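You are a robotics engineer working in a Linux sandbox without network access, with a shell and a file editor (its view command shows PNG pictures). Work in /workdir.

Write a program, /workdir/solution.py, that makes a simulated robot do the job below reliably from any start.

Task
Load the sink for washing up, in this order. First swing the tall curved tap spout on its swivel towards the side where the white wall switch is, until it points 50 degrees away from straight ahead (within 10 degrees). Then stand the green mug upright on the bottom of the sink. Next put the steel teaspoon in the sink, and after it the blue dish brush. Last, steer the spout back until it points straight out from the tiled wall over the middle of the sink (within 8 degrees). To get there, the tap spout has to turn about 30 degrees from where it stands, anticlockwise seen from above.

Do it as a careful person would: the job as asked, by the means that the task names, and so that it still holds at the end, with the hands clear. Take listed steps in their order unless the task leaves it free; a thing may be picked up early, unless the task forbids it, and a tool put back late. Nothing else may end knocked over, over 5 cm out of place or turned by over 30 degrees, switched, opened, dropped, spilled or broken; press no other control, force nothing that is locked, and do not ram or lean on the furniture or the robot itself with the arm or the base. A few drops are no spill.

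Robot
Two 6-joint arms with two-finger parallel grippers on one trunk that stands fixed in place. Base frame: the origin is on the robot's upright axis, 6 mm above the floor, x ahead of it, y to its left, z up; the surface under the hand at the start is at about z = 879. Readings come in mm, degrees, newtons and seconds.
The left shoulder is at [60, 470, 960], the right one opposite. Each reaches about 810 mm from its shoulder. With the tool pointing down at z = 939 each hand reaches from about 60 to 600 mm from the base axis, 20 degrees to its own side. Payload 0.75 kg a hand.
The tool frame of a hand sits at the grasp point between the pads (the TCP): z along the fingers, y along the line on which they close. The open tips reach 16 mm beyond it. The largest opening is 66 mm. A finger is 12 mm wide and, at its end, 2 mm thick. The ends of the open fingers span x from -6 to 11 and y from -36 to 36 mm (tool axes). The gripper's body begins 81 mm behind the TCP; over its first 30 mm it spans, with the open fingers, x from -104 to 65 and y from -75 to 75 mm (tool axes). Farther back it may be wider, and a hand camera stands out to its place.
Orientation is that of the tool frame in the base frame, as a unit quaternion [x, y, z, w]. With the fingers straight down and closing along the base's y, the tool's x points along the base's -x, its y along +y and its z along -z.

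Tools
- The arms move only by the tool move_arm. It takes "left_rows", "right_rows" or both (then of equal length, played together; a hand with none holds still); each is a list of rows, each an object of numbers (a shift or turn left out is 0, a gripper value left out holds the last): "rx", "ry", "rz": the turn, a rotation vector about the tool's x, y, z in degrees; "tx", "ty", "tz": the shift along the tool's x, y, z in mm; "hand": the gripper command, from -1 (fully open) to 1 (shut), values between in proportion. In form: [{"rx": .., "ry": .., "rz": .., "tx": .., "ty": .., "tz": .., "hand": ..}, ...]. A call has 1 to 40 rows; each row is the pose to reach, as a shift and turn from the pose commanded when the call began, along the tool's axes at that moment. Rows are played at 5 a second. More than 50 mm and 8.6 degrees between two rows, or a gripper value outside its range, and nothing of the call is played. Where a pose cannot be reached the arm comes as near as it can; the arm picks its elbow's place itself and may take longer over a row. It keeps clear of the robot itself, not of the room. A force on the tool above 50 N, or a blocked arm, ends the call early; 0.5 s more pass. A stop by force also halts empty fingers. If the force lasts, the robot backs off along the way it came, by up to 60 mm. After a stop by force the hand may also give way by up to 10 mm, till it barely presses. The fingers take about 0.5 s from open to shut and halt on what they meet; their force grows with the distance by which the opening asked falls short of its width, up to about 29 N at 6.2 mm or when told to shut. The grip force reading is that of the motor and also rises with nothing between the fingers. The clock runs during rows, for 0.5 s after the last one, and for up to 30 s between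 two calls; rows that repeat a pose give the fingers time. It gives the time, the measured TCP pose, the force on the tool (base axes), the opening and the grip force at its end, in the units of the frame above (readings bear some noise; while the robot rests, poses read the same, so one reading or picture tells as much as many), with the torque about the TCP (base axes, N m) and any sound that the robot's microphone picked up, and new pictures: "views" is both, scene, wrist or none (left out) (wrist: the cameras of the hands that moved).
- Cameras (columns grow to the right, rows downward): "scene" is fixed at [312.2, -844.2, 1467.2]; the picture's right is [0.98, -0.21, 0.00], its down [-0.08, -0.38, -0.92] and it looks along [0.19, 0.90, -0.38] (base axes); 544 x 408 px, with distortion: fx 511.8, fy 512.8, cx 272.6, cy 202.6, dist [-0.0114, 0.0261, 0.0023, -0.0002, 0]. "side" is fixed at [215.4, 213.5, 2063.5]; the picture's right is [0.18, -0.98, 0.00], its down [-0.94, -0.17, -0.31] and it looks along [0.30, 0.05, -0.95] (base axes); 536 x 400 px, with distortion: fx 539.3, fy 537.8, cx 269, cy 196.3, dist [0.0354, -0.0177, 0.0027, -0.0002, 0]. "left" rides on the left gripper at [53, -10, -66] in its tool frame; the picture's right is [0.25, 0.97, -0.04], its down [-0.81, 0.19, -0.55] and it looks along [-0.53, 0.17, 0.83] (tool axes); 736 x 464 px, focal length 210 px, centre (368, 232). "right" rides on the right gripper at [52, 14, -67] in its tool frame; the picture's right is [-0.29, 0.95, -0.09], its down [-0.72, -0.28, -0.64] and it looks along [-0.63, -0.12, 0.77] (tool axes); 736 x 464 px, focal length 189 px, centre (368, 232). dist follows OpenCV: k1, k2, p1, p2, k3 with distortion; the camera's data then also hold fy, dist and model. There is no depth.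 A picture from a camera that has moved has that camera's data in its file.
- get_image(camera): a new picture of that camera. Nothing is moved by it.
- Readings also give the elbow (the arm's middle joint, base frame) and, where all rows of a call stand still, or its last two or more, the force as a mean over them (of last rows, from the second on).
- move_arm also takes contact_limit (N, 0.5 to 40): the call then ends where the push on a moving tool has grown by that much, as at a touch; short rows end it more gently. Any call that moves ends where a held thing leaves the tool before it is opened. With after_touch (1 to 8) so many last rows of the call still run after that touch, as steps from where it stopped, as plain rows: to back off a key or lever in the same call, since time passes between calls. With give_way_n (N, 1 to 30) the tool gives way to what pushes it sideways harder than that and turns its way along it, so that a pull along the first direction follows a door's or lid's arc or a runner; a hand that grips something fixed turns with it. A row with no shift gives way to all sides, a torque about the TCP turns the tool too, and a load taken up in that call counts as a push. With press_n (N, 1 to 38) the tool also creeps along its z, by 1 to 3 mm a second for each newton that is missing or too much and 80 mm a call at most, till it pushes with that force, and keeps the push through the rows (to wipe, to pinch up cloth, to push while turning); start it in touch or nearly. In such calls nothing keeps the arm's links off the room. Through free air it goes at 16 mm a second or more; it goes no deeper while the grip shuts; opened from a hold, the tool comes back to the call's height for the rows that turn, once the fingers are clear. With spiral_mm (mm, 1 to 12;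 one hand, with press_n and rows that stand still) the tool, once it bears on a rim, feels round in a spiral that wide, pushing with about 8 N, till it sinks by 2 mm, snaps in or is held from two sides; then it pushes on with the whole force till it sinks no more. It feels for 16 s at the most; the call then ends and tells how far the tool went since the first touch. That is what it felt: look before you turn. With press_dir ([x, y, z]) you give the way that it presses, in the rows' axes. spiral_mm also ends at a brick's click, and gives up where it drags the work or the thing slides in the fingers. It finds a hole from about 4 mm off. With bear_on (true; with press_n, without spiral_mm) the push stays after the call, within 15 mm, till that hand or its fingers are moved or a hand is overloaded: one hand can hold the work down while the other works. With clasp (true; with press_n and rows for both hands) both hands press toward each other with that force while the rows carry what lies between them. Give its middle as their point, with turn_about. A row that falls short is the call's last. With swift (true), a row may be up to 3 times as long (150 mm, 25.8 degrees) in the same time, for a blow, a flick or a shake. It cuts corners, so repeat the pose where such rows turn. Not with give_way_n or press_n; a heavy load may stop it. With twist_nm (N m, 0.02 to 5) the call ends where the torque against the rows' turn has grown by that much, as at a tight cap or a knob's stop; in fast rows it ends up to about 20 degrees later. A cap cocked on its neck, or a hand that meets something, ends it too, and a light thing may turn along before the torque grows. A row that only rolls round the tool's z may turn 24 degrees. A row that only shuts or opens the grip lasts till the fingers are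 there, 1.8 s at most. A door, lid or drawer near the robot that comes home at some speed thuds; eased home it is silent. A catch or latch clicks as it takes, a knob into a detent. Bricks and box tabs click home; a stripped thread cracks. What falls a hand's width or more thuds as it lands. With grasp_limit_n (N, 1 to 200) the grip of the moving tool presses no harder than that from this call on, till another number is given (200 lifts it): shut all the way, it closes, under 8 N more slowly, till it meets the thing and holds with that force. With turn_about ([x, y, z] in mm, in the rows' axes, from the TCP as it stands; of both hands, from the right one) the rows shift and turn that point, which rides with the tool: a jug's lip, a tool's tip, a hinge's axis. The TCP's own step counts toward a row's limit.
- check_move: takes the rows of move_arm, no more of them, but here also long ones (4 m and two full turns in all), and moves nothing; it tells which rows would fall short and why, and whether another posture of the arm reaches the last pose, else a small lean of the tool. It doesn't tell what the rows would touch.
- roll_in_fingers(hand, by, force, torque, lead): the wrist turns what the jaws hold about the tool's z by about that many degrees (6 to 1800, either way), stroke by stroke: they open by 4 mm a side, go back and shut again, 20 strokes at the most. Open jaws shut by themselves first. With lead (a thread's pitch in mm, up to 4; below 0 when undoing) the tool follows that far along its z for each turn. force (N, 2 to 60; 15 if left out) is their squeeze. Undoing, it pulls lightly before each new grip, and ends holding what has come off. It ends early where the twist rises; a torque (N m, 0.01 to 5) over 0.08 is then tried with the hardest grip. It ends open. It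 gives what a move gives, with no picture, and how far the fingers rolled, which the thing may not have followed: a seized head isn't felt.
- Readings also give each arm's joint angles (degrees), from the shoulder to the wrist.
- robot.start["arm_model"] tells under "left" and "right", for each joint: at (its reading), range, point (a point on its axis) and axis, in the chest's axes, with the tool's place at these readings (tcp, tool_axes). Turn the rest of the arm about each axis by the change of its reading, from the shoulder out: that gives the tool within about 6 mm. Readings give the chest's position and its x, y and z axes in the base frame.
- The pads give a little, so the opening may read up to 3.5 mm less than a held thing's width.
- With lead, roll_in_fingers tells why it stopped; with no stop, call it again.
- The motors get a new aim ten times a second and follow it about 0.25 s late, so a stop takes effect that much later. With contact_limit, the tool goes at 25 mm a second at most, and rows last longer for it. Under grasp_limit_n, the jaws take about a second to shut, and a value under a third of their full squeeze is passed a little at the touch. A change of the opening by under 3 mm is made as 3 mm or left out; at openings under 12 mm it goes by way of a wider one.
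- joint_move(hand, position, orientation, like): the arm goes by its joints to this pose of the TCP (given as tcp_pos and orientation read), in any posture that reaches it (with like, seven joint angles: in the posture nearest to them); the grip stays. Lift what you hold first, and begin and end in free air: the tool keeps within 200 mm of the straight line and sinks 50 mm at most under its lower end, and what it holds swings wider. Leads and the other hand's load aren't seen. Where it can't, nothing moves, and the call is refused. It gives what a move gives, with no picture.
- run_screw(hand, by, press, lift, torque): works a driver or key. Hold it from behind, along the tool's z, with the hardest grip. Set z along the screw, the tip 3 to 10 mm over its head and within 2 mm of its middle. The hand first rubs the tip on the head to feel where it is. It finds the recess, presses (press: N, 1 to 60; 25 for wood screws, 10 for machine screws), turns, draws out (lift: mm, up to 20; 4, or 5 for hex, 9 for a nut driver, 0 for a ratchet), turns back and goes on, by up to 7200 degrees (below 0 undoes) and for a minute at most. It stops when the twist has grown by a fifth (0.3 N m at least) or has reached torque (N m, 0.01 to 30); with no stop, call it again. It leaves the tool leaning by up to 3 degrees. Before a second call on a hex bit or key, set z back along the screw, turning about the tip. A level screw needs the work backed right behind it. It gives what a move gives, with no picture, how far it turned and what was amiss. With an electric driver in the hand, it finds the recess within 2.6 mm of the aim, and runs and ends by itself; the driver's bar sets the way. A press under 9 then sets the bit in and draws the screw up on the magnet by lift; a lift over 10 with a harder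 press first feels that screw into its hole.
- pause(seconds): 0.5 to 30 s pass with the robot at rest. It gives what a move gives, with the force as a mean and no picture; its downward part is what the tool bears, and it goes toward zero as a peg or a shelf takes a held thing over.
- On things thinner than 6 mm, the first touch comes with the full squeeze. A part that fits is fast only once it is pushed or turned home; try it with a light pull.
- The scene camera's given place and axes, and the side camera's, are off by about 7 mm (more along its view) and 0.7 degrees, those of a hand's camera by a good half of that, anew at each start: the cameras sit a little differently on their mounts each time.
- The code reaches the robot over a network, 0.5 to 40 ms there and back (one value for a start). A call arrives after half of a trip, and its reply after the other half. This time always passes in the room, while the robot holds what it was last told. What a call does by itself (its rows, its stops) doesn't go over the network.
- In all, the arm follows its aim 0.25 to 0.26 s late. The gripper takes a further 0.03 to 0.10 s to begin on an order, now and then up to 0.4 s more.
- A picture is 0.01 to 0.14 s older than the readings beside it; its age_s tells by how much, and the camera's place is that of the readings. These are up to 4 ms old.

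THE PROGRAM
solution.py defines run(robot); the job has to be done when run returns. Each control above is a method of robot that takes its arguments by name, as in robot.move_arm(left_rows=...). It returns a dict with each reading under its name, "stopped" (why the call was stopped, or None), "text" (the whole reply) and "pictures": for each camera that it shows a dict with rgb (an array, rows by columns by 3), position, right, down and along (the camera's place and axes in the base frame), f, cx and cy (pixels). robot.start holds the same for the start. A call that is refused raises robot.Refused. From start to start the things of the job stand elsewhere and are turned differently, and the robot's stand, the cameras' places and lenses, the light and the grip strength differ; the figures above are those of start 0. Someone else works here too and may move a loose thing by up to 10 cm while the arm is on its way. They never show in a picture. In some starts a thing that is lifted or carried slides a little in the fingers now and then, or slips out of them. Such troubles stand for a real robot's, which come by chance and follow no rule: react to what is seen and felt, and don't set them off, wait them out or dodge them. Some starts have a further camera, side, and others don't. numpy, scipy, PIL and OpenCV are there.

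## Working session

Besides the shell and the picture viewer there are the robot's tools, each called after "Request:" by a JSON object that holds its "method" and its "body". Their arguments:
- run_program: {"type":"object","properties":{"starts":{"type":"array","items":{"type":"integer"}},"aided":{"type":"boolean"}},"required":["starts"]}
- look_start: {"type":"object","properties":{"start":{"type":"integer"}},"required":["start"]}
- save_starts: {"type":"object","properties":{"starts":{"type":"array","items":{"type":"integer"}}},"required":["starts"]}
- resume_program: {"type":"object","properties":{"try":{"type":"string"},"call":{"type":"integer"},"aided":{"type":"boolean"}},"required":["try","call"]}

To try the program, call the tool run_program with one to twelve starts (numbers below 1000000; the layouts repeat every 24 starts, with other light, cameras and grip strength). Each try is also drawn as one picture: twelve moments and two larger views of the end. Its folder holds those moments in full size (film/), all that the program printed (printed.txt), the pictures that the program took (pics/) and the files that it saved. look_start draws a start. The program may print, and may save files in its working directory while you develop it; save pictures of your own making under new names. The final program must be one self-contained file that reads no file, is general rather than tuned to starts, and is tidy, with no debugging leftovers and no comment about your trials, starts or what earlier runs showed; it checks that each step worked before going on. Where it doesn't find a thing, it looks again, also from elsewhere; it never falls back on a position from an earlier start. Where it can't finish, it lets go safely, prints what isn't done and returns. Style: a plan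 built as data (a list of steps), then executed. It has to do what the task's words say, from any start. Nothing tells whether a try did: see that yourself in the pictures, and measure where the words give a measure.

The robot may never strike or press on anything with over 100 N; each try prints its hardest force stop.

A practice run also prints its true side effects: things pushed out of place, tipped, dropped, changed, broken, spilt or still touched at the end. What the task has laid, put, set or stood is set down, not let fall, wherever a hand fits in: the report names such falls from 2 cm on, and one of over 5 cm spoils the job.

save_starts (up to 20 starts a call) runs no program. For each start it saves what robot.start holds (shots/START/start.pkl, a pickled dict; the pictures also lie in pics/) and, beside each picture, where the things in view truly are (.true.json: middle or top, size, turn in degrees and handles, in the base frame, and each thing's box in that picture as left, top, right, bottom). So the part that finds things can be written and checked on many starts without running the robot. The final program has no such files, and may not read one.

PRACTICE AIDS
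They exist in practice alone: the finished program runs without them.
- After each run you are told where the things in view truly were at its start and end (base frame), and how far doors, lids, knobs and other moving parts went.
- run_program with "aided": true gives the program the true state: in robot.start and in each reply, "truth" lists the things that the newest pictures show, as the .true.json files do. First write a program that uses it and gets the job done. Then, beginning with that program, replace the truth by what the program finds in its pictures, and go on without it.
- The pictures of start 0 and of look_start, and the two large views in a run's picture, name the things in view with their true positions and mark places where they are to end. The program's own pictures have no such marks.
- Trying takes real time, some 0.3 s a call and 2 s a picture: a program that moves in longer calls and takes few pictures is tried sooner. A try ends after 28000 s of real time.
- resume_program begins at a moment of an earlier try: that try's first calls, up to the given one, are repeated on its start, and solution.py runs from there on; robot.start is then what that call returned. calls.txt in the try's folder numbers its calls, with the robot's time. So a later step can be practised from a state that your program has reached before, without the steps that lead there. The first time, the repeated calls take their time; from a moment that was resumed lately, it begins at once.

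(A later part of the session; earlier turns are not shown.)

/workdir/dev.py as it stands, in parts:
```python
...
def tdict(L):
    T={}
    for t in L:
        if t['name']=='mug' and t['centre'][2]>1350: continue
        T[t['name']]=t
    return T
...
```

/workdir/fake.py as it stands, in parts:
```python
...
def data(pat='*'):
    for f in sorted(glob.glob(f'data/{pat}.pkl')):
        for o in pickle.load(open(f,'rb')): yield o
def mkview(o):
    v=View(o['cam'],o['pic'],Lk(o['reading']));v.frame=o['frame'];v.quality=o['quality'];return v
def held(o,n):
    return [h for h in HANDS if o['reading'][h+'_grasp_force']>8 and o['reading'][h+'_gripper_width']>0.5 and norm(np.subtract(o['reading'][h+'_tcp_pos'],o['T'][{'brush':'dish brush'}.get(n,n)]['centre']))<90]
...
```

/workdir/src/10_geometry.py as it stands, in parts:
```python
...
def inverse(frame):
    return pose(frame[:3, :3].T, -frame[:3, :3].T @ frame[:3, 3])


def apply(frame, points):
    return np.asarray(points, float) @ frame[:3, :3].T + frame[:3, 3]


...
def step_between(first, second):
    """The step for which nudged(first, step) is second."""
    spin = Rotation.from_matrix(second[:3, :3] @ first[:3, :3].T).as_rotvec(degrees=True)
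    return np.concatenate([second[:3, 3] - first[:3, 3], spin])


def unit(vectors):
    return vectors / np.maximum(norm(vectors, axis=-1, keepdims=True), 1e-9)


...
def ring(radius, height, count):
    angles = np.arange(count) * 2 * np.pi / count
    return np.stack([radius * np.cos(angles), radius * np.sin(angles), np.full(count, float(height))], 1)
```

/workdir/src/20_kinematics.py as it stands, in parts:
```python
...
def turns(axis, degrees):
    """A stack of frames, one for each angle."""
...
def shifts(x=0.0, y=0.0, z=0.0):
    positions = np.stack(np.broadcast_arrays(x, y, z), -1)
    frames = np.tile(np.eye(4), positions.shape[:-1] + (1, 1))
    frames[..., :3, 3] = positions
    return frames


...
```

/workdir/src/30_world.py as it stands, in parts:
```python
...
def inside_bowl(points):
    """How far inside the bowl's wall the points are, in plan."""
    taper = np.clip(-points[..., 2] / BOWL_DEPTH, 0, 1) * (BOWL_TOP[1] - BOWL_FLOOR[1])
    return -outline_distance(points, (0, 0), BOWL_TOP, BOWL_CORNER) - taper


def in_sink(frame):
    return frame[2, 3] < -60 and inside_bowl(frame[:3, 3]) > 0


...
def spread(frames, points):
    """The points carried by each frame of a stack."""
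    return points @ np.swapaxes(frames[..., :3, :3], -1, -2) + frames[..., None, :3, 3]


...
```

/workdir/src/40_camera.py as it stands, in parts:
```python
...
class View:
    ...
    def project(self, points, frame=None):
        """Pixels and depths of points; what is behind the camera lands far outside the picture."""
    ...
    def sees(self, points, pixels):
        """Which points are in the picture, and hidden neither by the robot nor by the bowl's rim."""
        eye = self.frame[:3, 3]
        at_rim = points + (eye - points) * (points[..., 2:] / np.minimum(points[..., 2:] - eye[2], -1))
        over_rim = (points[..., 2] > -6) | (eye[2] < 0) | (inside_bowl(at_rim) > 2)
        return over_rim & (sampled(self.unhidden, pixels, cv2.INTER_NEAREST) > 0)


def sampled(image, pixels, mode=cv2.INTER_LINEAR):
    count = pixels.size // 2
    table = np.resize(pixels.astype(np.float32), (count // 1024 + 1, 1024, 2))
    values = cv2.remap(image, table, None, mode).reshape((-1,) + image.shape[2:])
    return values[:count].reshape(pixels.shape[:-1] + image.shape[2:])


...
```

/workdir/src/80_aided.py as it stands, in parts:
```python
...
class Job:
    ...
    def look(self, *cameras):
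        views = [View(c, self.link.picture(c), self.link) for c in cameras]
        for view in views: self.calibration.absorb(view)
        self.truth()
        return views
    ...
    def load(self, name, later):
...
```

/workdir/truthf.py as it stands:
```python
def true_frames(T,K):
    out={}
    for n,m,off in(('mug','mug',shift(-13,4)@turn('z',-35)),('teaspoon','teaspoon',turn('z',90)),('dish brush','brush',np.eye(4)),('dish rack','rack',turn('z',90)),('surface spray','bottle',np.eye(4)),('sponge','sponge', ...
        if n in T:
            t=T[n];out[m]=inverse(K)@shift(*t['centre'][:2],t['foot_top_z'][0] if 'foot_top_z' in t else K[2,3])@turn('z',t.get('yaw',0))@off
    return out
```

View /workdir/v/m.jpg

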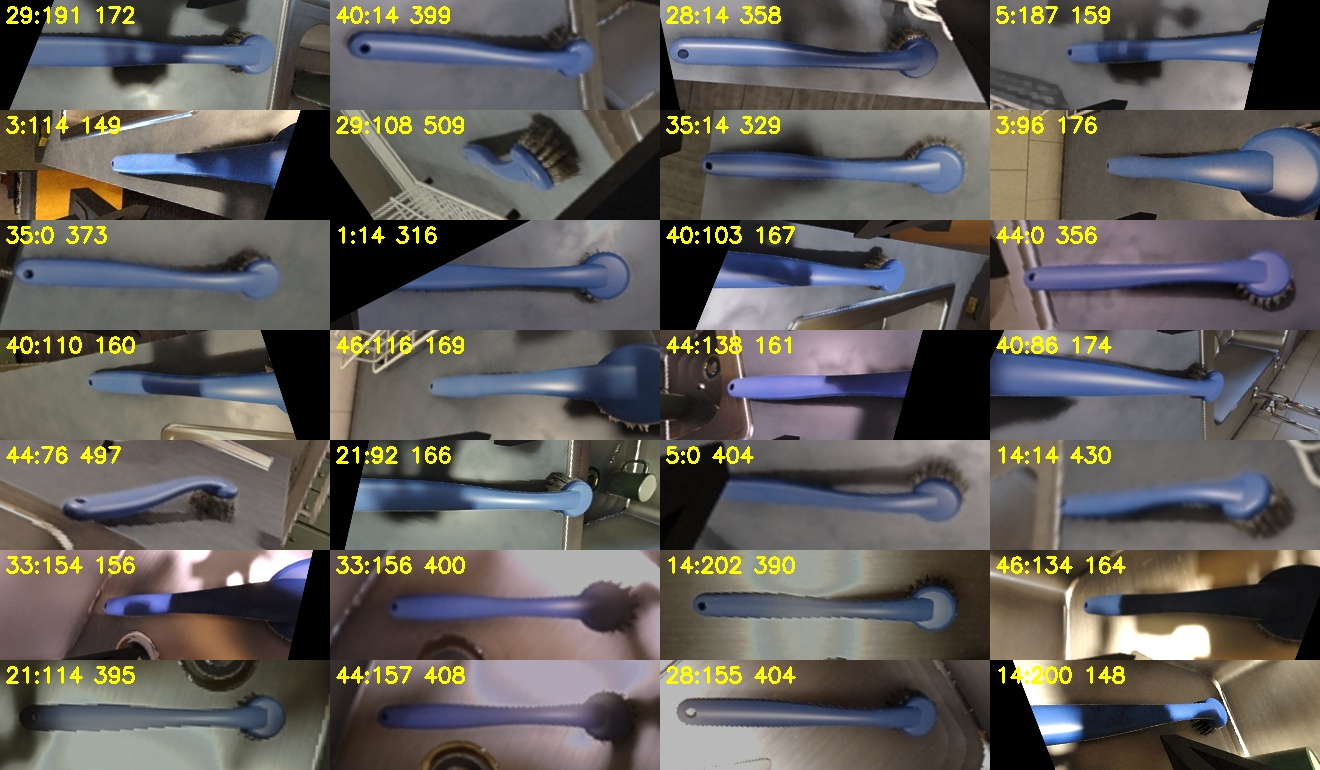

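View /workdir/v/m2.jpg

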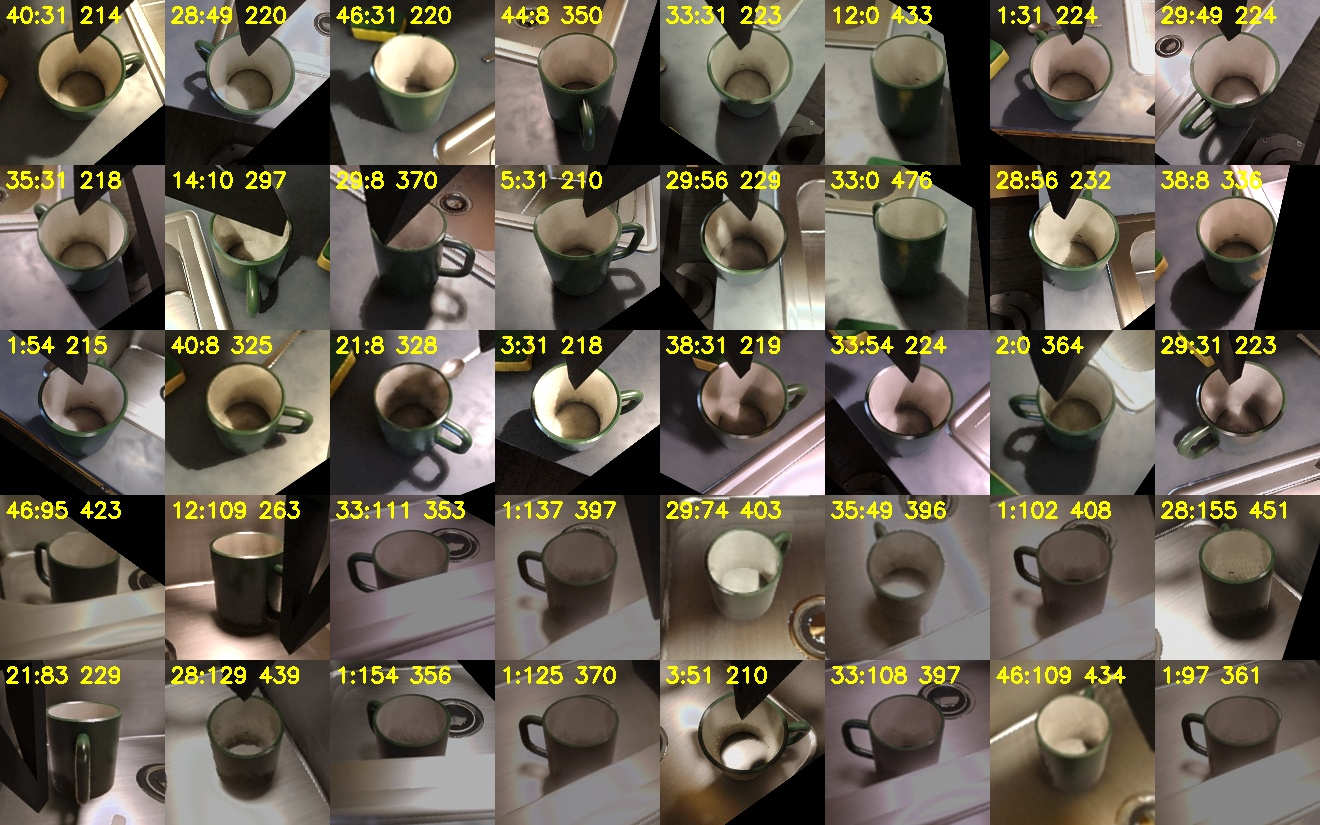

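```bash
cd /workdir && cat > src/50_sight.py <<'E'
# ---------------------------------------------------------------- recognising things

SLANTS = 12


def edge_layers(view):
    """The picture's thin edges, by strength, in one layer for each slant."""
    smooth = cv2.GaussianBlur(view.colour, (0, 0), 0.6)
    dx, dy = cv2.Scharr(smooth, -1, 1, 0, scale=1 / 32), cv2.Scharr(smooth, -1, 0, 1, scale=1 / 32)
    steepness = np.sqrt((dx * dx + dy * dy).sum(2))
    even, odd = (cv2.GaussianBlur(part.sum(2), (0, 0), 1.0) for part in (dx * dx - dy * dy, 2 * dx * dy))
    slant = np.arctan2(odd, even) / 2
    pixels = np.stack(np.meshgrid(*map(np.arange, slant.shape[::-1])), -1)
    across = np.stack([np.cos(slant), np.sin(slant)], -1)
    crest = steepness >= np.maximum(sampled(steepness, pixels + across), sampled(steepness, pixels - across))
    faint = 0.022 + 1.2 * np.median(steepness[view.unhidden > 0])
    strength = crest * view.unhidden * steepness ** 3 / (steepness ** 3 + faint ** 3)
    return np.stack([strength * np.exp(5 * (np.cos(2 * (slant - k * np.pi / SLANTS)) - 1)) for k in range(SLANTS)], -1)


def widened(layers, slack):
    """The layers spread by some pixels, less what clutter gives to all slants alike."""
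    spread_out = layers.astype(np.float32)
    for radius in range(1, int(1.5 * slack) + 2):
        disc = np.hypot(*np.mgrid[-radius:radius + 1, -radius:radius + 1]) < radius + 0.3
        spread_out = np.maximum(spread_out, cv2.dilate(layers, disc.astype(np.uint8)) * math.exp(-0.4 * (radius / slack) ** 2))
    return spread_out - 0.5 * np.roll(spread_out, SLANTS // 2, -1)


E
cat > fitshape.py <<'E'
from fake import *
# per-station accumulation of edge response over (offset a, offset b / radius)
def resp(v,W,P,D,R):
    T=inverse(v.frame);p=apply(T,P);n=unit(np.cross(D@T[:3,:3].T,p));q=p+n*R[...,None]
    px=v.project(q,np.eye(4))[0];k=np.rint(np.arctan2(n[...,1],n[...,0])*SLANTS/np.pi).astype(int)%SLANTS
    ok=v.sees(P,px);ij=np.rint(px).astype(int)*ok[...,None]
    return W[ij[...,1],ij[...,0],k]*ok,ok
acc={}
def add(key,v,W,F,P,D,R,both=True):
    P=apply(F,P);D=np.broadcast_to(np.asarray(D,float)@F[:3,:3].T,P.shape)
    r,ok=resp(v,W,P,D,R)
    if both:r2,ok2=resp(v,W,P,D,-R);r=r+r2;ok=ok*1+ok2
    a=acc.setdefault(key,[0,0]);a[0]=a[0]+r;a[1]=a[1]+ok*1
bx,bz,br=np.meshgrid(np.arange(-115,90,15.),np.arange(2,42.),np.arange(4,15,.5),indexing='ij')
ha,hx,hz,hr=np.meshgrid(np.arange(-2.3,2.31,.23),np.arange(94,107.),np.arange(20,42,2.),np.arange(15,27.),indexing='ij')
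ma,mz,mr=np.meshgrid(np.arange(0,6.28,.2),np.arange(86,97.),np.arange(33,45,.5),indexing='ij')
wz,wr=np.meshgrid(np.arange(5,90,10.),np.arange(30,45,.5),indexing='ij')
ga,gd,gs,gr=np.meshgrid(np.radians(np.arange(-80,81,20.)),np.arange(15,45.),np.radians(np.arange(-40,41,10)),np.arange(3,9.),indexing='ij')
S=lambda *a:np.stack(np.broadcast_arrays(*a),-1)
for o in data():
    if o['cam'] not in HANDS or o['score']<30:continue
    v=mkview(o);W=None
    for n in('brush','mug'):
        if n not in o['F'] or held(o,n):continue
        F=o['F'][n];d=norm(F[:3,3]-v.frame[:3,3]);c=apply(F,[[0,0,20 if n=='brush' else 60]])
        if d>560 or not v.sees(c,v.project(c)[0]).all():continue
        if W is None:W=widened(edge_layers(v).astype(np.float32),1.0)
        if n=='brush':
            add('bh',v,W,F,S(bx,0,bz),S(1,0,0.2*(bx>-30)*(bx<60)),br)
            add('hd',v,W,F,S(hx+hr*np.cos(ha),hr*np.sin(ha),hz),S(-np.sin(ha),np.cos(ha),0),ha*0,False)
        else:
            add('rim',v,W,F,S(mr*np.cos(ma),mr*np.sin(ma),mz),S(-np.sin(ma),np.cos(ma),0),ma*0,False)
            add('wall',v,W,F,S(0,0,wz),(0,0,1),wr)
            add('hand',v,W,F,S(41+gd*np.cos(ga),0,50+gd*np.sin(ga)),S(-np.sin(ga+gs),0,np.cos(ga+gs)),gr)
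M=lambda k:acc[k][0]/np.maximum(acc[k][1],1)
m=M('bh');print([(bx[i,0,0],bz[i].flat[m[i].argmax()],br[i].flat[m[i].argmax()],round(m[i].max(),2)) for i in range(len(m))].__repr__().replace('np.float64',''))
m=M('hd').mean(0);i=m.argmax();print('head',hx[0].flat[i],hz[0].flat[i],hr[0].flat[i],m.max())
print((M('rim').mean(0)*100).astype(int));m=M('wall');print(wr[0][m.argmax(1)],m.max(1))
m=M('hand');print([np.array([41+gd[i].flat[j]*np.cos(ga[i].flat[0]),50+gd[i].flat[j]*np.sin(ga[i].flat[0]),gr[i].flat[j],m[i].max()]) for i in range(len(m)) for j in[m[i].argmax()]])
E
time python fitshape.py; python - <<'E'
from fake import *
S={}
for s in range(40):
    for f in glob.glob(f'shots/{s}/pics/*.true.json'):
        for n,t in tdict(json.load(open(f))['things']).items():
            if 'size' in t:S.setdefault(n,set()).add(tuple(t['size']))
print(S)
E
```

```text
[((-115.0), (2.0), (11.0), (0.43)), ((-100.0), (3.0), (12.0), (0.49)), ((-85.0), (4.0), (13.0), (0.47)), ((-70.0), (5.0), (13.0), (0.46)), ((-55.0), (6.0), (13.5), (0.48)), ((-40.0), (6.0), (13.0), (0.46)), ((-25.0), (25.0), (9.0), (0.49)), ((-10.0), (27.0), (8.0), (0.49)), ((5.0), (26.0), (9.0), (0.45)), ((20.0), (25.0), (7.0), (0.51)), ((35.0), (29.0), (7.5), (0.49)), ((50.0), (31.0), (8.0), (0.47)), ((65.0), (34.0), (8.5), (0.46)), ((80.0), (39.0), (8.5), (0.3))]
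head 97.0 30.0 20.0 0.46381035291397216
[[13 15 19 22 26 30 34 39 42 44 47 48 49 49 48 46 44 41 38 35 32 29 26 22]
 [12 14 18 22 27 32 38 43 46 48 51 52 53 52 51 48 45 43 39 35 31 27 23 20]
 [11 14 18 23 29 36 42 47 50 52 53 54 54 53 52 49 47 43 39 34 29 25 21 18]
 [12 15 20 25 32 38 44 48 52 54 54 54 53 52 50 48 46 43 38 32 27 23 19 16]
 [14 18 23 28 33 38 44 48 52 54 55 54 54 50 48 46 44 40 35 30 26 21 18 14]
 [17 21 25 30 35 39 44 47 51 53 53 52 50 48 46 43 40 36 33 28 24 20 17 14]
 [20 23 27 31 35 39 43 46 48 49 49 48 46 44 43 40 37 33 30 26 22 19 16 13]
 [22 25 28 32 35 39 41 43 44 45 45 43 43 41 38 36 33 30 27 24 21 18 15 13]
 [24 26 29 32 34 36 38 39 40 40 41 40 39 37 35 32 30 28 24 22 20 17 15 13]
 [25 27 29 31 32 34 35 35 36 37 36 36 35 33 31 29 27 26 23 20 18 16 15 13]
 [25 26 28 29 30 30 31 32 32 33 33 32 31 30 28 26 25 23 21 19 17 15 14 13]]
[39.5 40.  40.  40.5 41.  41.  41.5 42.  37.5] [0.2 0.2 0.2 0.2 0.2 0.2 0.3 0.4 0.5]
[array([46. , 21.4,  5. ,  0.1]), array([57.5, 21.4,  4. ,  0.2]), array([67. , 28.1,  4. ,  0.2]), array([70.1, 39.4,  4. ,  0.3]), array([70. , 50. ,  5. ,  0.3]), array([69.2, 60.3,  5. ,  0.3]), array([64.7, 69.9,  5. ,  0.4]), array([56. , 76. ,  3. ,  0.4]), array([47.3, 85.5,  3. ,  0.3])]
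{'mug': {(108.0, 90.0, 92.0)}, 'sink bowl inside': {(436.0, 346.0)}, 'teaspoon': {(28.0, 135.0, 7.0)}, 'dish brush': {(250.0, 50.0, 39.0)}, 'dish rack': {(420.0, 320.0, 125.0)}, 'surface spray': {(111.0, 58.0, 270.0)}}
real	0m11.825s
user	0m10.437s
sys	0m1.794s
```

```bash
cd /workdir && cat > src/50_sight.py <<'E'
# ---------------------------------------------------------------- recognising things

SLANTS = 12


def curve(stations, pitch):
    """Rows of point, direction and radius along a line through stations (x, y, z, radius)."""
    stations = np.array(stations, float)
    run = np.r_[0, np.cumsum(norm(np.diff(stations[:, :3], axis=0), axis=1))]
    marks = np.linspace(0, run[-1], max(round(run[-1] / pitch), 1) + 1)
    knots = np.stack([np.interp(marks, run, column) for column in stations.T], 1)
    middles = (knots[1:] + knots[:-1]) / 2
    return np.c_[middles[:, :3], unit(np.diff(knots[:, :3], axis=0)), middles[:, 3]]


def tube(stations, pitch):
    """Both flanks of a round tube."""
    flank = curve(stations, pitch)
    return np.vstack([flank, flank * (1, 1, 1, 1, 1, 1, -1)])


def oval(x, z, half_length, half_width, pitch, gap=0.0):
    angles = np.radians(np.linspace(gap - 180, 180 - gap, 60))
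    return curve([(x + half_length * np.cos(a), half_width * np.sin(a), z, 0) for a in angles], pitch)


def oblong(half_length, half_width, z, pitch):
    return curve([(x * half_length, y * half_width, z, 0) for x, y in ((1, 1), (-1, 1), (-1, -1), (1, -1), (1, 1))], pitch)


# How a thing looks: its outline in weighted parts; a mix of red, green and blue in which it stands
# out, and the points that show it; an upright cylinder (radius, height) of its own that hides parts.
Look = namedtuple("Look", "parts tint tinted body", defaults=(None, None, None))
GREEN, BLUE, YELLOW, WHITE = (-6.0, 12.0, -6.0), (-4.0, 0.0, 4.0), (0.0, 3.0, -3.0), (0.6, 0.6, 0.6)
MUG_HANDLE = [(x, 0, z, 4.8) for x, z in ((46, 22), (57, 22), (67, 28), (70, 40), (70, 60), (65, 70), (56, 76), (46, 76))]
BRUSH_HANDLE = [(x, 0, z, radius) for x, z, radius in ((-118, 8, 9.5), (-85, 8, 12), (-55, 10, 12.3), (-25, 14, 11),
                                                       (5, 20, 9), (35, 27, 7.5), (72, 34, 8.5))]
LOOKS = {
    "mug": Look(((3, oval(0, 90, 37.3, 37.3, 10)), (2, oval(0, 89, 41.3, 41.3, 12)),
                 (1.5, tube([(0, 0, 15, 40), (0, 0, 85, 41.5)], 14)), (2, tube(MUG_HANDLE, 9))),
                GREEN, np.vstack([ring(39.5, 91, 18), curve(MUG_HANDLE, 14)[:, :3]]), (41.0, 92.0)),
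    "teaspoon": Look(((4, oval(46.5, 3.5, 21, 14, 5, 12)), (2, curve([(-63, 6, 2.5, 0), (25, 2.6, 2.5, 0)], 8)),
                      (2, curve([(-63, -6, 2.5, 0), (25, -2.6, 2.5, 0)], 8)), (0.6, oval(-62, 2.5, -5.5, 6, 3.5, 110)))),
    "brush": Look(((2.5, tube(BRUSH_HANDLE[:4], 12)), (2.5, tube(BRUSH_HANDLE[3:], 12)),
                   (2, oval(98, 31, 20, 20, 7, 35)), (0.7, oval(-116, 8, -9, 9.5, 5, 110))),
                  BLUE, np.vstack([curve(BRUSH_HANDLE, 14)[:, :3], ring(14, 34, 6) + (98, 0, 0)])),
}


def edge_layers(colour, unhidden):
    """The picture's thin edges, by strength, in one layer for each slant."""
    smooth = cv2.GaussianBlur(colour, (0, 0), 0.6)
    dx, dy = cv2.Scharr(smooth, -1, 1, 0, scale=1 / 32), cv2.Scharr(smooth, -1, 0, 1, scale=1 / 32)
    steepness = np.sqrt((dx * dx + dy * dy).sum(2))
    even, odd = (cv2.GaussianBlur(part.sum(2), (0, 0), 1.0) for part in (dx * dx - dy * dy, 2 * dx * dy))
    slant = np.arctan2(odd, even) / 2
    pixels = np.stack(np.meshgrid(*map(np.arange, slant.shape[::-1])), -1)
    across = np.stack([np.cos(slant), np.sin(slant)], -1)
    crest = steepness >= np.maximum(sampled(steepness, pixels + across), sampled(steepness, pixels - across))
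    faint = 0.015 + 1.2 * float(np.median(steepness[unhidden > 0]))
    strength = crest * unhidden * steepness ** 3 / (steepness ** 3 + faint ** 3)
    return np.stack([strength * np.exp(5 * (np.cos(2 * (slant - k * np.pi / SLANTS)) - 1)) for k in range(SLANTS)], -1)


def widened(layers, slack):
    """The layers, each spread out by some pixels."""
    wide = layers
    for radius in sorted({math.ceil(slack * part) for part in (0.5, 1.0, 1.5)}):
        disc = np.hypot(*np.mgrid[-radius:radius + 1, -radius:radius + 1]) < radius + 0.3
        wide = np.maximum(wide, cv2.dilate(layers, disc.astype(np.uint8)) * math.exp(-0.35 * (radius / slack) ** 2))
    return wide


class Witness:
    """Tells how strongly one view speaks for or against a thing standing in each of many frames."""

    def __init__(self, view, look):
        self.view, self.look, self.maps = view, look, {}
        self.layers = edge_layers(view.colour, view.unhidden)
        if look.tint:
            tint = cv2.GaussianBlur(view.colour @ np.float32(look.tint), (0, 0), 0.7)
            small = cv2.resize(tint, None, fx=1 / 12, fy=1 / 12, interpolation=cv2.INTER_AREA)
            around = cv2.resize(ndimage.median_filter(small, 13), tint.shape[::-1])
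            self.tint = np.tanh(np.maximum(tint - around, 0)) * view.unhidden

    def maps_for(self, slack):
        if slack not in self.maps:
            wide = widened(self.layers, slack)
            tint = widened(self.tint, slack / 2) if self.look.tint else None
            self.maps[slack] = wide - 0.4 * np.roll(wide, SLANTS // 2, -1), tint
        return self.maps[slack]

    def visible(self, frames, eyes, points):
        """Picture rows and columns of points given in the frames, and whether they can be seen."""
        placed = spread(frames, points)
        pixels = self.view.project(placed)[0]
        seen = self.view.sees(placed, pixels)
        if self.look.body:
            radius, height = self.look.body
            ray = eyes - points
            nearest = -(points * ray)[..., :2].sum(-1) / ((ray[..., :2] ** 2).sum(-1) + 1)
            nearest = np.minimum(nearest, (height - 4 - points[..., 2]) / np.maximum(ray[..., 2], 1))
            seen &= (nearest <= 0) | (norm((points + ray * nearest[..., None])[..., :2], axis=-1) > radius - 2)
        column, row = np.moveaxis(np.rint(pixels.astype(np.float32)).astype(int) * seen[..., None], -1, 0)
        return row, column, seen

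    def evidence(self, frames, slack, stride=1):
        edges, tint = self.maps_for(slack)
        eyes = (self.view.frame[:3, 3] - frames[:, None, :3, 3]) @ frames[:, :3, :3]
        total = 0.0
        for weight, rows in self.look.parts:
            rows = rows[stride // 2::stride]
            normals = unit(np.cross(rows[:, 3:6], rows[:, :3] - eyes))
            row, column, seen = self.visible(frames, eyes, rows[:, :3] + normals * rows[:, 6:])
            across = normals @ (np.swapaxes(frames[:, :3, :3], 1, 2) @ self.view.frame[:3, :2])
            slant = np.rint(np.arctan2(across[..., 1], across[..., 0]) * SLANTS / np.pi).astype(int) % SLANTS
            total += weight * verdict(edges[row, column, slant], seen)
        if self.look.tint:
            row, column, seen = self.visible(frames, eyes, self.look.tinted[::stride])
            total += 3 * verdict(tint[row, column], seen)
        return total * np.minimum(2.2 * self.view.focal[0] / norm(eyes[:, 0], axis=1), 1)


def verdict(responses, seen):
    """Above zero where the points in view respond more than they would by chance."""
    mean = (responses * seen).sum(1) / np.maximum(seen.sum(1), 1)
    return seen.mean(1) * np.log((np.maximum(mean, 0) + 0.25) / 0.6)


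def distinct(frames, scores, count, apart):
    """The best frames, each differing from the better ones by more than apart."""
    order = np.argsort(-scores)[:4000]
    marks = np.c_[frames[order, :3, 3], 50 * frames[order, :2, 0]]
    chosen = []
    while len(order) and len(chosen) < count:
        chosen.append(order[0])
        far = norm(marks - marks[0], axis=1) > apart
        order, marks = order[far], marks[far]
    return frames[chosen], scores[chosen]


def best_fit(views, look, frames, pitch=9.0):
    """Narrows frames that lie about pitch apart down to the one that the views support best; and its evidence."""
    witnesses = [Witness(view, look) for view in views]
    around = np.array(list(itertools.product((-1, 0, 1), repeat=3)), float)
    for slack, stride, count in ((4.0, 3, 400), (2.0, 2, 80), (1.4, 1, 25), (1.0, 1, 10), (1.0, 1, 10)):
        scores = np.concatenate([sum(witness.evidence(batch, slack, stride) for witness in witnesses)
                                 for batch in np.array_split(frames, len(frames) // 4000 + 1)])
        best, scores = distinct(frames, scores, count, 10.0)
        pitch *= 0.5
        frames = (best[:, None] @ shifts(*(around[:, :2] * pitch).T) @ turns("z", around[:, 2] * pitch)).reshape(-1, 4, 4)
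    return best, scores


def resting_frames(centre, radius, turn_step, pitch=9.0):
    """Frames on the counter and on the sink's floor around a place."""
    x, y = np.meshgrid(*(np.arange(-radius, radius + 1, pitch) + middle for middle in centre[:2]))
    places = np.stack([x.ravel(), y.ravel(), 0 * x.ravel()], 1)
    places = places[(places[:, 0] > COUNTER_FRONT) & (places[:, 0] < WALL) & (norm(places[:, :2] - centre[:2], axis=1) <= radius)]
    places[inside_bowl(places) > 0, 2] = -BOWL_DEPTH
    return (shifts(*places.T)[:, None] @ turns("z", np.arange(0, 360, turn_step))).reshape(-1, 4, 4)


E
cat > det_test.py <<'E'
from fake import *
name=sys.argv[1];out=[]
for o in data(sys.argv[2]):
    if o['cam'] not in HANDS or name not in o['F'] or held(o,name):continue
    v=mkview(o);F=o['F'][name];d=norm(F[:3,3]-v.frame[:3,3])
    P=apply(F,np.vstack([r[:,:3] for w,r in LOOKS[name].parts]));vis=v.sees(P,v.project(P)[0]).mean()
    if d>500 or vis<0.6:continue
    t0=time.time()
    B,S=best_fit([v],LOOKS[name],resting_frames(F[:3,3]+(23,-31,0),150 if d<240 else 260,{'mug':30,'teaspoon':9,'brush':7.5}[name]))
    e=np.array([step_between(F,b) for b in B]);near=norm(e[:,:2],axis=1)<25
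    print(f"{o['run'][9:]}:{o['i']} {'S' if in_sink(F) else 'c'} d{d:.0f} v{vis:.1f} err",e[0,[0,1,5]],f"s{S[0]:.1f} true{max(S[near],default=-9):.1f} false{max(S[~near],default=-9):.1f} t{time.time()-t0:.1f}")
E
(python det_test.py teaspoon '010_start[34]*' > o1.txt & (python det_test.py mug '010_start[34]*'; echo; python det_test.py brush '010_start[34]*') > o2.txt; wait); cat o1.txt; echo; cat o2.txt
```

```text
33:8 c d373 v1.0 err [-0.8 -4.1  1.2] s4.3 true4.3 false1.6 t0.7
33:10 c d352 v1.0 err [  24.2 -157.7   10.2] s3.0 true3.0 false3.0 t0.6
33:31 c d314 v1.0 err [-4.2 -8.6  0.7] s3.9 true3.9 false1.8 t0.6
33:37 c d291 v0.7 err [-4.7 -2.9  1.2] s3.5 true3.5 false1.8 t0.7
33:54 c d387 v0.8 err [-1.2 -2.7 -2.1] s2.0 true2.0 false1.5 t0.6
33:79 c d159 v1.0 err [-0.5 -2.2  0.7] s3.4 true3.4 false1.9 t0.4
33:82 c d111 v0.9 err [-0.8 -3.4  0.7] s2.4 true2.4 false1.0 t0.4
33:101 c d166 v1.0 err [-2.9 -1.7  0.2] s3.4 true3.4 false1.5 t0.4
33:108 c d161 v1.0 err [-0.1  1.1  0.7] s4.0 true4.0 false0.6 t0.4
33:111 c d113 v1.0 err [-0.4  0.6  0.2] s3.4 true3.4 false0.8 t0.4
33:129 S d155 v1.0 err [ 0.6 -0.8 -0.1] s3.1 true3.1 false0.9 t0.4
33:131 S d396 v1.0 err [  16.5 -169.   127.5] s2.0 true1.8 false2.0 t0.6
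33:156 S d400 v1.0 err [-1.5  1.4 -0.7] s2.7 true2.7 false1.8 t0.6
35:10 c d392 v1.0 err [-0.1 -1.2 -0.5] s2.3 true2.3 false2.1 t0.6
35:31 c d406 v1.0 err [-4.8  0.5 -5.5] s3.4 true3.4 false1.8 t0.6
35:37 c d388 v0.9 err [-6.1 -1.  -6.6] s3.5 true3.5 false2.5 t0.6
35:56 c d161 v1.0 err [-1.1  0.2 -0.5] s4.4 true4.4 false2.5 t0.4
35:59 c d111 v1.0 err [-1.4  0.7 -0.5] s2.8 true2.8 false2.5 t0.4
35:76 c d145 v0.9 err [-0.9  0.1  0.4] s3.2 true3.2 false1.1 t0.4
35:83 c d162 v1.0 err [-0.9 -0.4  0.4] s2.2 true2.2 false0.6 t0.4
35:86 c d116 v1.0 err [-0.1  0.1  0.4] s2.4 true2.4 false0.9 t0.4
35:105 S d154 v1.0 err [-1.4 -1.4  0.7] s2.8 true2.8 false0.7 t0.4
35:107 S d397 v1.0 err [-0.4  1.6  0.7] s3.4 true3.4 false2.1 t0.6
35:132 S d376 v1.0 err [0.1 1.2 1.2] s3.5 true3.5 false1.9 t0.6
38:8 c d441 v0.7 err [0.8 1.6 1.6] s2.9 true2.9 false1.4 t0.6
38:10 c d354 v1.0 err [ 0.7 -2.2  0.5] s4.4 true4.4 false1.2 t0.6
38:50 c d431 v0.8 err [1.9 1.  0.5] s3.3 true3.3 false1.6 t0.6
40:8 c d401 v1.0 err [ 1.9  2.5 -0.7] s2.5 true2.5 false1.7 t0.6
40:10 c d286 v1.0 err [ 2.1  1.5 -0.1] s4.2 true4.2 false1.5 t0.6
40:56 c d161 v1.0 err [ 0.5  2.  -0.7] s4.2 true4.2 false1.3 t0.4
40:59 c d111 v1.0 err [ 0.   1.1 -0.7] s3.7 true3.7 false1.8 t0.4
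40:77 S d156 v1.0 err [-0.7  1.9  0.3] s2.4 true2.4 false0.8 t0.4
40:79 S d396 v1.0 err [  -4.8 -209.2  -96.4] s2.0 true-9.0 false2.0 t0.6
40:129 S d405 v1.0 err [  39.4 -220.5   74.6] s2.8 true-9.0 false2.8 t0.6
44:8 c d387 v1.0 err [-0.5  0.6 -0. ] s4.4 true4.4 false2.1 t0.6
44:10 c d290 v1.0 err [-1.4  0.2  1.1] s3.9 true3.9 false2.1 t0.6
44:31 c d387 v1.0 err [ 2.3  2.1 -1.1] s4.6 true4.6 false1.3 t0.6
44:57 c d159 v1.0 err [ 1.2 -1.2 -0.6] s3.6 true3.6 false1.1 t0.4
44:60 c d112 v1.0 err [-2.3 -4.5 -0.6] s2.9 true2.9 false0.9 t0.4
44:76 c d149 v1.0 err [-0.8 -3.3 -0.3] s2.8 true2.8 false0.9 t0.4
44:83 c d160 v1.0 err [-0.6  1.2 -0.3] s3.5 true3.5 false1.3 t0.4
44:86 c d112 v0.9 err [-0.4  1.8 -0.8] s2.8 true2.8 false1.1 t0.4
44:97 S d329 v1.0 err [ -2.9   0.4 179.6] s3.4 true3.4 false2.3 t0.6
44:103 S d383 v1.0 err [ -2.4  -0.3 179.6] s3.6 true3.6 false1.9 t0.7
44:110 S d163 v1.0 err [  1.5  -5.9 179.6] s1.4 true1.4 false1.3 t0.4
44:113 S d115 v0.9 err [-78.3 -12.9 139.1] s1.3 true-9.0 false1.3 t0.4
44:129 S d153 v0.9 err [  -5.8   -2.4 -179.6] s2.8 true2.8 false1.0 t0.4
44:131 S d400 v1.0 err [ 20.1 195.6 148.9] s2.2 true-9.0 false2.2 t0.7
44:157 S d423 v1.0 err [ -2.4  -0.  178.7] s2.3 true2.3 false2.0 t0.6
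46:10 c d421 v1.0 err [-0.2  2.6 -0.6] s3.2 true3.2 false2.7 t0.6
46:31 c d351 v1.0 err [-0.8 -3.   1.1] s3.2 true3.2 false1.3 t0.6
46:37 c d328 v1.0 err [-0.8 -4.1  1.1] s3.8 true3.8 false1.3 t0.6
46:49 c d417 v1.0 err [-0.7 -6.4  2.8] s2.4 true2.4 false2.0 t0.6
46:57 c d164 v1.0 err [ 0.1  2.4 -0.6] s3.1 true3.1 false1.6 t0.4
46:60 c d122 v1.0 err [ 0.7  2.9 -0.6] s3.0 true3.0 false1.6 t0.5
46:79 c d158 v1.0 err [-0.6  1.8  0.6] s4.5 true4.5 false1.4 t0.4
46:86 c d157 v1.0 err [ 0.2 -0.6  1.1] s2.9 true2.9 false1.3 t0.4
46:89 c d109 v1.0 err [ 0.2 -0.6  0.6] s3.5 true3.5 false1.1 t0.4
46:107 S d154 v1.0 err [-0.8 -1.8 -0.2] s3.2 true3.2 false0.7 t0.4
46:109 S d396 v1.0 err [  19.5 -168.2 -146.5] s1.2 true-9.0 false1.2 t0.6
46:134 S d157 v0.7 err [-0.1 -1.6 -1.4] s1.6 true1.6 false1.5 t0.4
46:136 S d398 v1.0 err [-0.5 -0.3 -1.4] s3.8 true3.8 false1.5 t0.6

33:0 c d476 v1.0 err [ -2.8  -5.8 -42.6] s2.8 true2.8 false-9.0 t0.7
33:31 c d223 v0.7 err [-1.6 -8.9  7.2] s2.2 true2.2 false-9.0 t0.5
33:47 c d215 v0.8 err [ -1.5  -5.8 -22.8] s2.2 true2.2 false-9.0 t0.5
33:54 c d224 v0.6 err [-0.2 -3.2 13.9] s3.0 true3.0 false-9.0 t0.5
33:70 S d214 v0.7 err [ 0.3 -1.1  2. ] s3.0 true3.0 false-9.0 t0.5
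33:72 S d395 v1.0 err [-1.4 -0.  -2. ] s3.7 true3.7 false-9.0 t0.6
33:101 S d389 v0.7 err [-6.6 -0.3 -0.8] s2.2 true2.2 false-9.0 t0.6
33:108 S d397 v1.0 err [-1.2  2.3  0.3] s4.5 true4.5 false-9.0 t0.6
33:111 S d353 v0.8 err [-1.7  2.6  1.4] s3.7 true3.7 false-9.0 t0.7
33:118 S d358 v0.9 err [-0.4  2.6  0.3] s4.0 true4.0 false-9.0 t0.7
33:131 S d429 v1.0 err [-1.1 -1.6 -0.8] s4.5 true4.5 false-9.0 t0.6
35:0 c d410 v1.0 err [  1.    0.4 -48.5] s3.3 true3.3 false-9.0 t0.6
35:31 c d218 v0.9 err [ -0.3   1.4 -39.5] s2.5 true2.5 false-9.0 t0.5
35:47 S d206 v0.9 err [  0.2   0.4 -69.1] s2.7 true2.7 false-9.0 t0.5
35:49 S d396 v1.0 err [ 0.3  1.9 -0.1] s2.8 true2.8 false0.7 t0.7
35:107 S d436 v1.0 err [-0.8  2.4 -5.1] s4.1 true4.1 false-9.0 t0.7
38:8 c d336 v1.0 err [   2.8    0.3 -131.2] s3.5 true3.5 false-9.0 t0.7
38:31 c d219 v0.9 err [ 2.3  0.3 79.3] s2.6 true2.6 false-9.0 t0.5
38:48 S d211 v0.9 err [ 0.6  0.3 -0.8] s3.8 true3.8 false-9.0 t0.5
38:50 S d398 v1.0 err [-0.2  0.4 -1.9] s4.3 true4.3 false-9.0 t0.7
40:8 c d325 v1.0 err [ 0.8  2.6 -0.8] s5.0 true5.0 false-9.0 t0.7
40:31 c d214 v0.9 err [ 1.4  2.  -0.8] s4.1 true4.1 false-9.0 t0.5
40:47 S d206 v0.9 err [-1.9 -0.3 -0.8] s3.4 true3.4 false-9.0 t0.5
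40:49 S d396 v1.0 err [-0.8  0.9 -0.8] s4.4 true4.4 false-9.0 t0.7
40:77 S d253 v0.7 err [-1.8  1.4 12.2] s1.9 true1.9 false-9.0 t0.7
40:79 S d462 v1.0 err [ -0.2  -1.9 -79. ] s3.1 true3.1 false-9.0 t0.7
44:0 c d435 v1.0 err [ 0.6 -1.6 -1.1] s5.1 true5.1 false-9.0 t0.7
44:8 c d350 v1.0 err [ 0.5  0.3 -0.6] s4.3 true4.3 false-9.0 t0.7
44:31 c d218 v0.8 err [  2.2   0.6 -21. ] s3.3 true3.3 false-9.0 t0.5
44:47 S d215 v1.0 err [  2.2   0.9 -22.7] s3.1 true3.1 false-9.0 t0.6
44:49 S d390 v1.0 err [ 0.2 -0.4  7.3] s3.1 true3.1 false-9.0 t0.7
44:103 S d419 v1.0 err [-0.5 -0.2  3.9] s3.7 true3.7 false-9.0 t0.7
44:131 S d453 v1.0 err [ 0.  -3.   3.9] s3.0 true3.0 false-9.0 t0.7
44:157 S d474 v1.0 err [-0.5  1.4 43.5] s3.1 true3.1 false-9.0 t0.7
46:8 c d336 v0.9 err [  3.2   0.7 132.8] s2.9 true2.9 false-9.0 t0.6
46:31 c d220 v0.9 err [-0.4 -3.8 16.7] s3.4 true3.4 false-9.0 t0.5
46:47 S d206 v1.0 err [ -0.4  -1.  -35.3] s3.2 true3.2 false-9.0 t0.5
46:49 S d400 v1.0 err [-0.6 -2.5 -0.8] s3.2 true3.2 false-9.0 t0.7
46:57 S d404 v0.8 err [-1.2  0.6 -4.8] s3.8 true3.8 false-9.0 t0.7
46:69 S d441 v0.9 err [-3.5  2.2  1.4] s2.5 true2.5 false-9.0 t0.7
46:86 S d454 v1.0 err [-1.7  0.6 -1.4] s3.6 true3.6 false-9.0 t0.6
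46:89 S d417 v0.8 err [-2.2 -0.2 -0.8] s2.5 true2.5 false-9.0 t0.6
46:95 S d423 v0.8 err [-2.6  0.3 -0.8] s2.5 true2.5 false-9.0 t0.6
46:109 S d434 v1.0 err [-0.  -1.4 -1.4] s3.5 true3.5 false-9.0 t0.7
46:136 S d459 v1.0 err [-0.  -1.4 -1.4] s3.4 true3.4 false-9.0 t0.7

33:14 c d311 v0.7 err [1.5 0.8 0.4] s3.6 true3.6 false2.2 t0.8
33:131 c d350 v0.6 err [ 4.7 -2.3  1.9] s2.1 true2.1 false1.5 t0.9
33:138 c d171 v0.9 err [-1.2 -0.2  0.4] s4.9 true4.9 false2.6 t0.5
33:154 S d156 v0.8 err [ 0.9 -0.1  0.4] s4.2 true4.2 false2.0 t0.5
33:156 S d400 v1.0 err [-1.4  1.2  1.2] s5.5 true5.5 false1.4 t0.8
35:0 c d373 v1.0 err [-2.2 -3.9 -0.3] s5.8 true5.8 false3.0 t0.7
35:14 c d329 v1.0 err [-3.1 -2.5 -0.3] s5.3 true5.3 false1.7 t0.8
35:114 c d157 v0.7 err [ 2.8 -1.2 -0.8] s3.4 true3.4 false2.5 t0.5
35:130 S d145 v0.7 err [ 0.1 -1.6  0.7] s3.9 true3.9 false3.4 t0.5
35:132 S d393 v1.0 err [-1.5 -0.4  0.7] s5.8 true5.8 false2.6 t0.9
38:14 c d419 v1.0 err [-1.4  4.6 -0.9] s5.2 true5.2 false2.1 t0.9
40:14 c d399 v1.0 err [-0.2 -2.6 -1. ] s5.3 true5.3 false2.2 t0.8
40:86 c d174 v0.9 err [ 0.4  2.6 -0.5] s3.7 true3.7 false2.3 t0.5
40:103 c d167 v0.8 err [ 0.3  6.3 -0.4] s3.8 true3.8 false2.1 t0.5
40:110 c d160 v0.7 err [-0.4  4.  -1.2] s3.6 true3.6 false2.3 t0.5
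40:127 S d152 v0.7 err [11.2  0.1  0.5] s3.5 true3.5 false1.4 t0.5
40:129 S d395 v1.0 err [2.  0.9 0.5] s5.7 true5.7 false2.5 t0.8
44:0 c d356 v1.0 err [ 0.5  2.8 -0.3] s5.3 true5.3 false2.4 t0.7
44:14 c d320 v0.7 err [-5.1  2.2  2.4] s3.3 true3.3 false1.6 t0.7
44:76 c d497 v1.0 err [ 1.8 -2.5  3.1] s3.8 true3.8 false3.0 t0.7
44:138 c d161 v0.7 err [ 0.6  6.2 -0.3] s3.5 true3.5 false2.0 t0.5
44:155 S d150 v0.7 err [-2.6 -1.4  0.3] s3.7 true3.7 false1.9 t0.5
44:157 S d408 v1.0 err [-1.5  1.1  0.3] s5.4 true5.4 false2.2 t0.8
46:14 c d331 v1.0 err [-1.7 -0.4 -0.4] s4.1 true4.1 false1.6 t0.7
46:116 c d169 v1.0 err [-0.2 -0.1  0.1] s4.9 true4.9 false1.9 t0.5
46:134 S d164 v0.9 err [ 1.7 -1.9 -0.6] s4.7 true4.7 false1.7 t0.5
46:136 S d395 v1.0 err [ 0.4  0.8 -0.6] s5.3 true5.3 false1.7 t0.8
```

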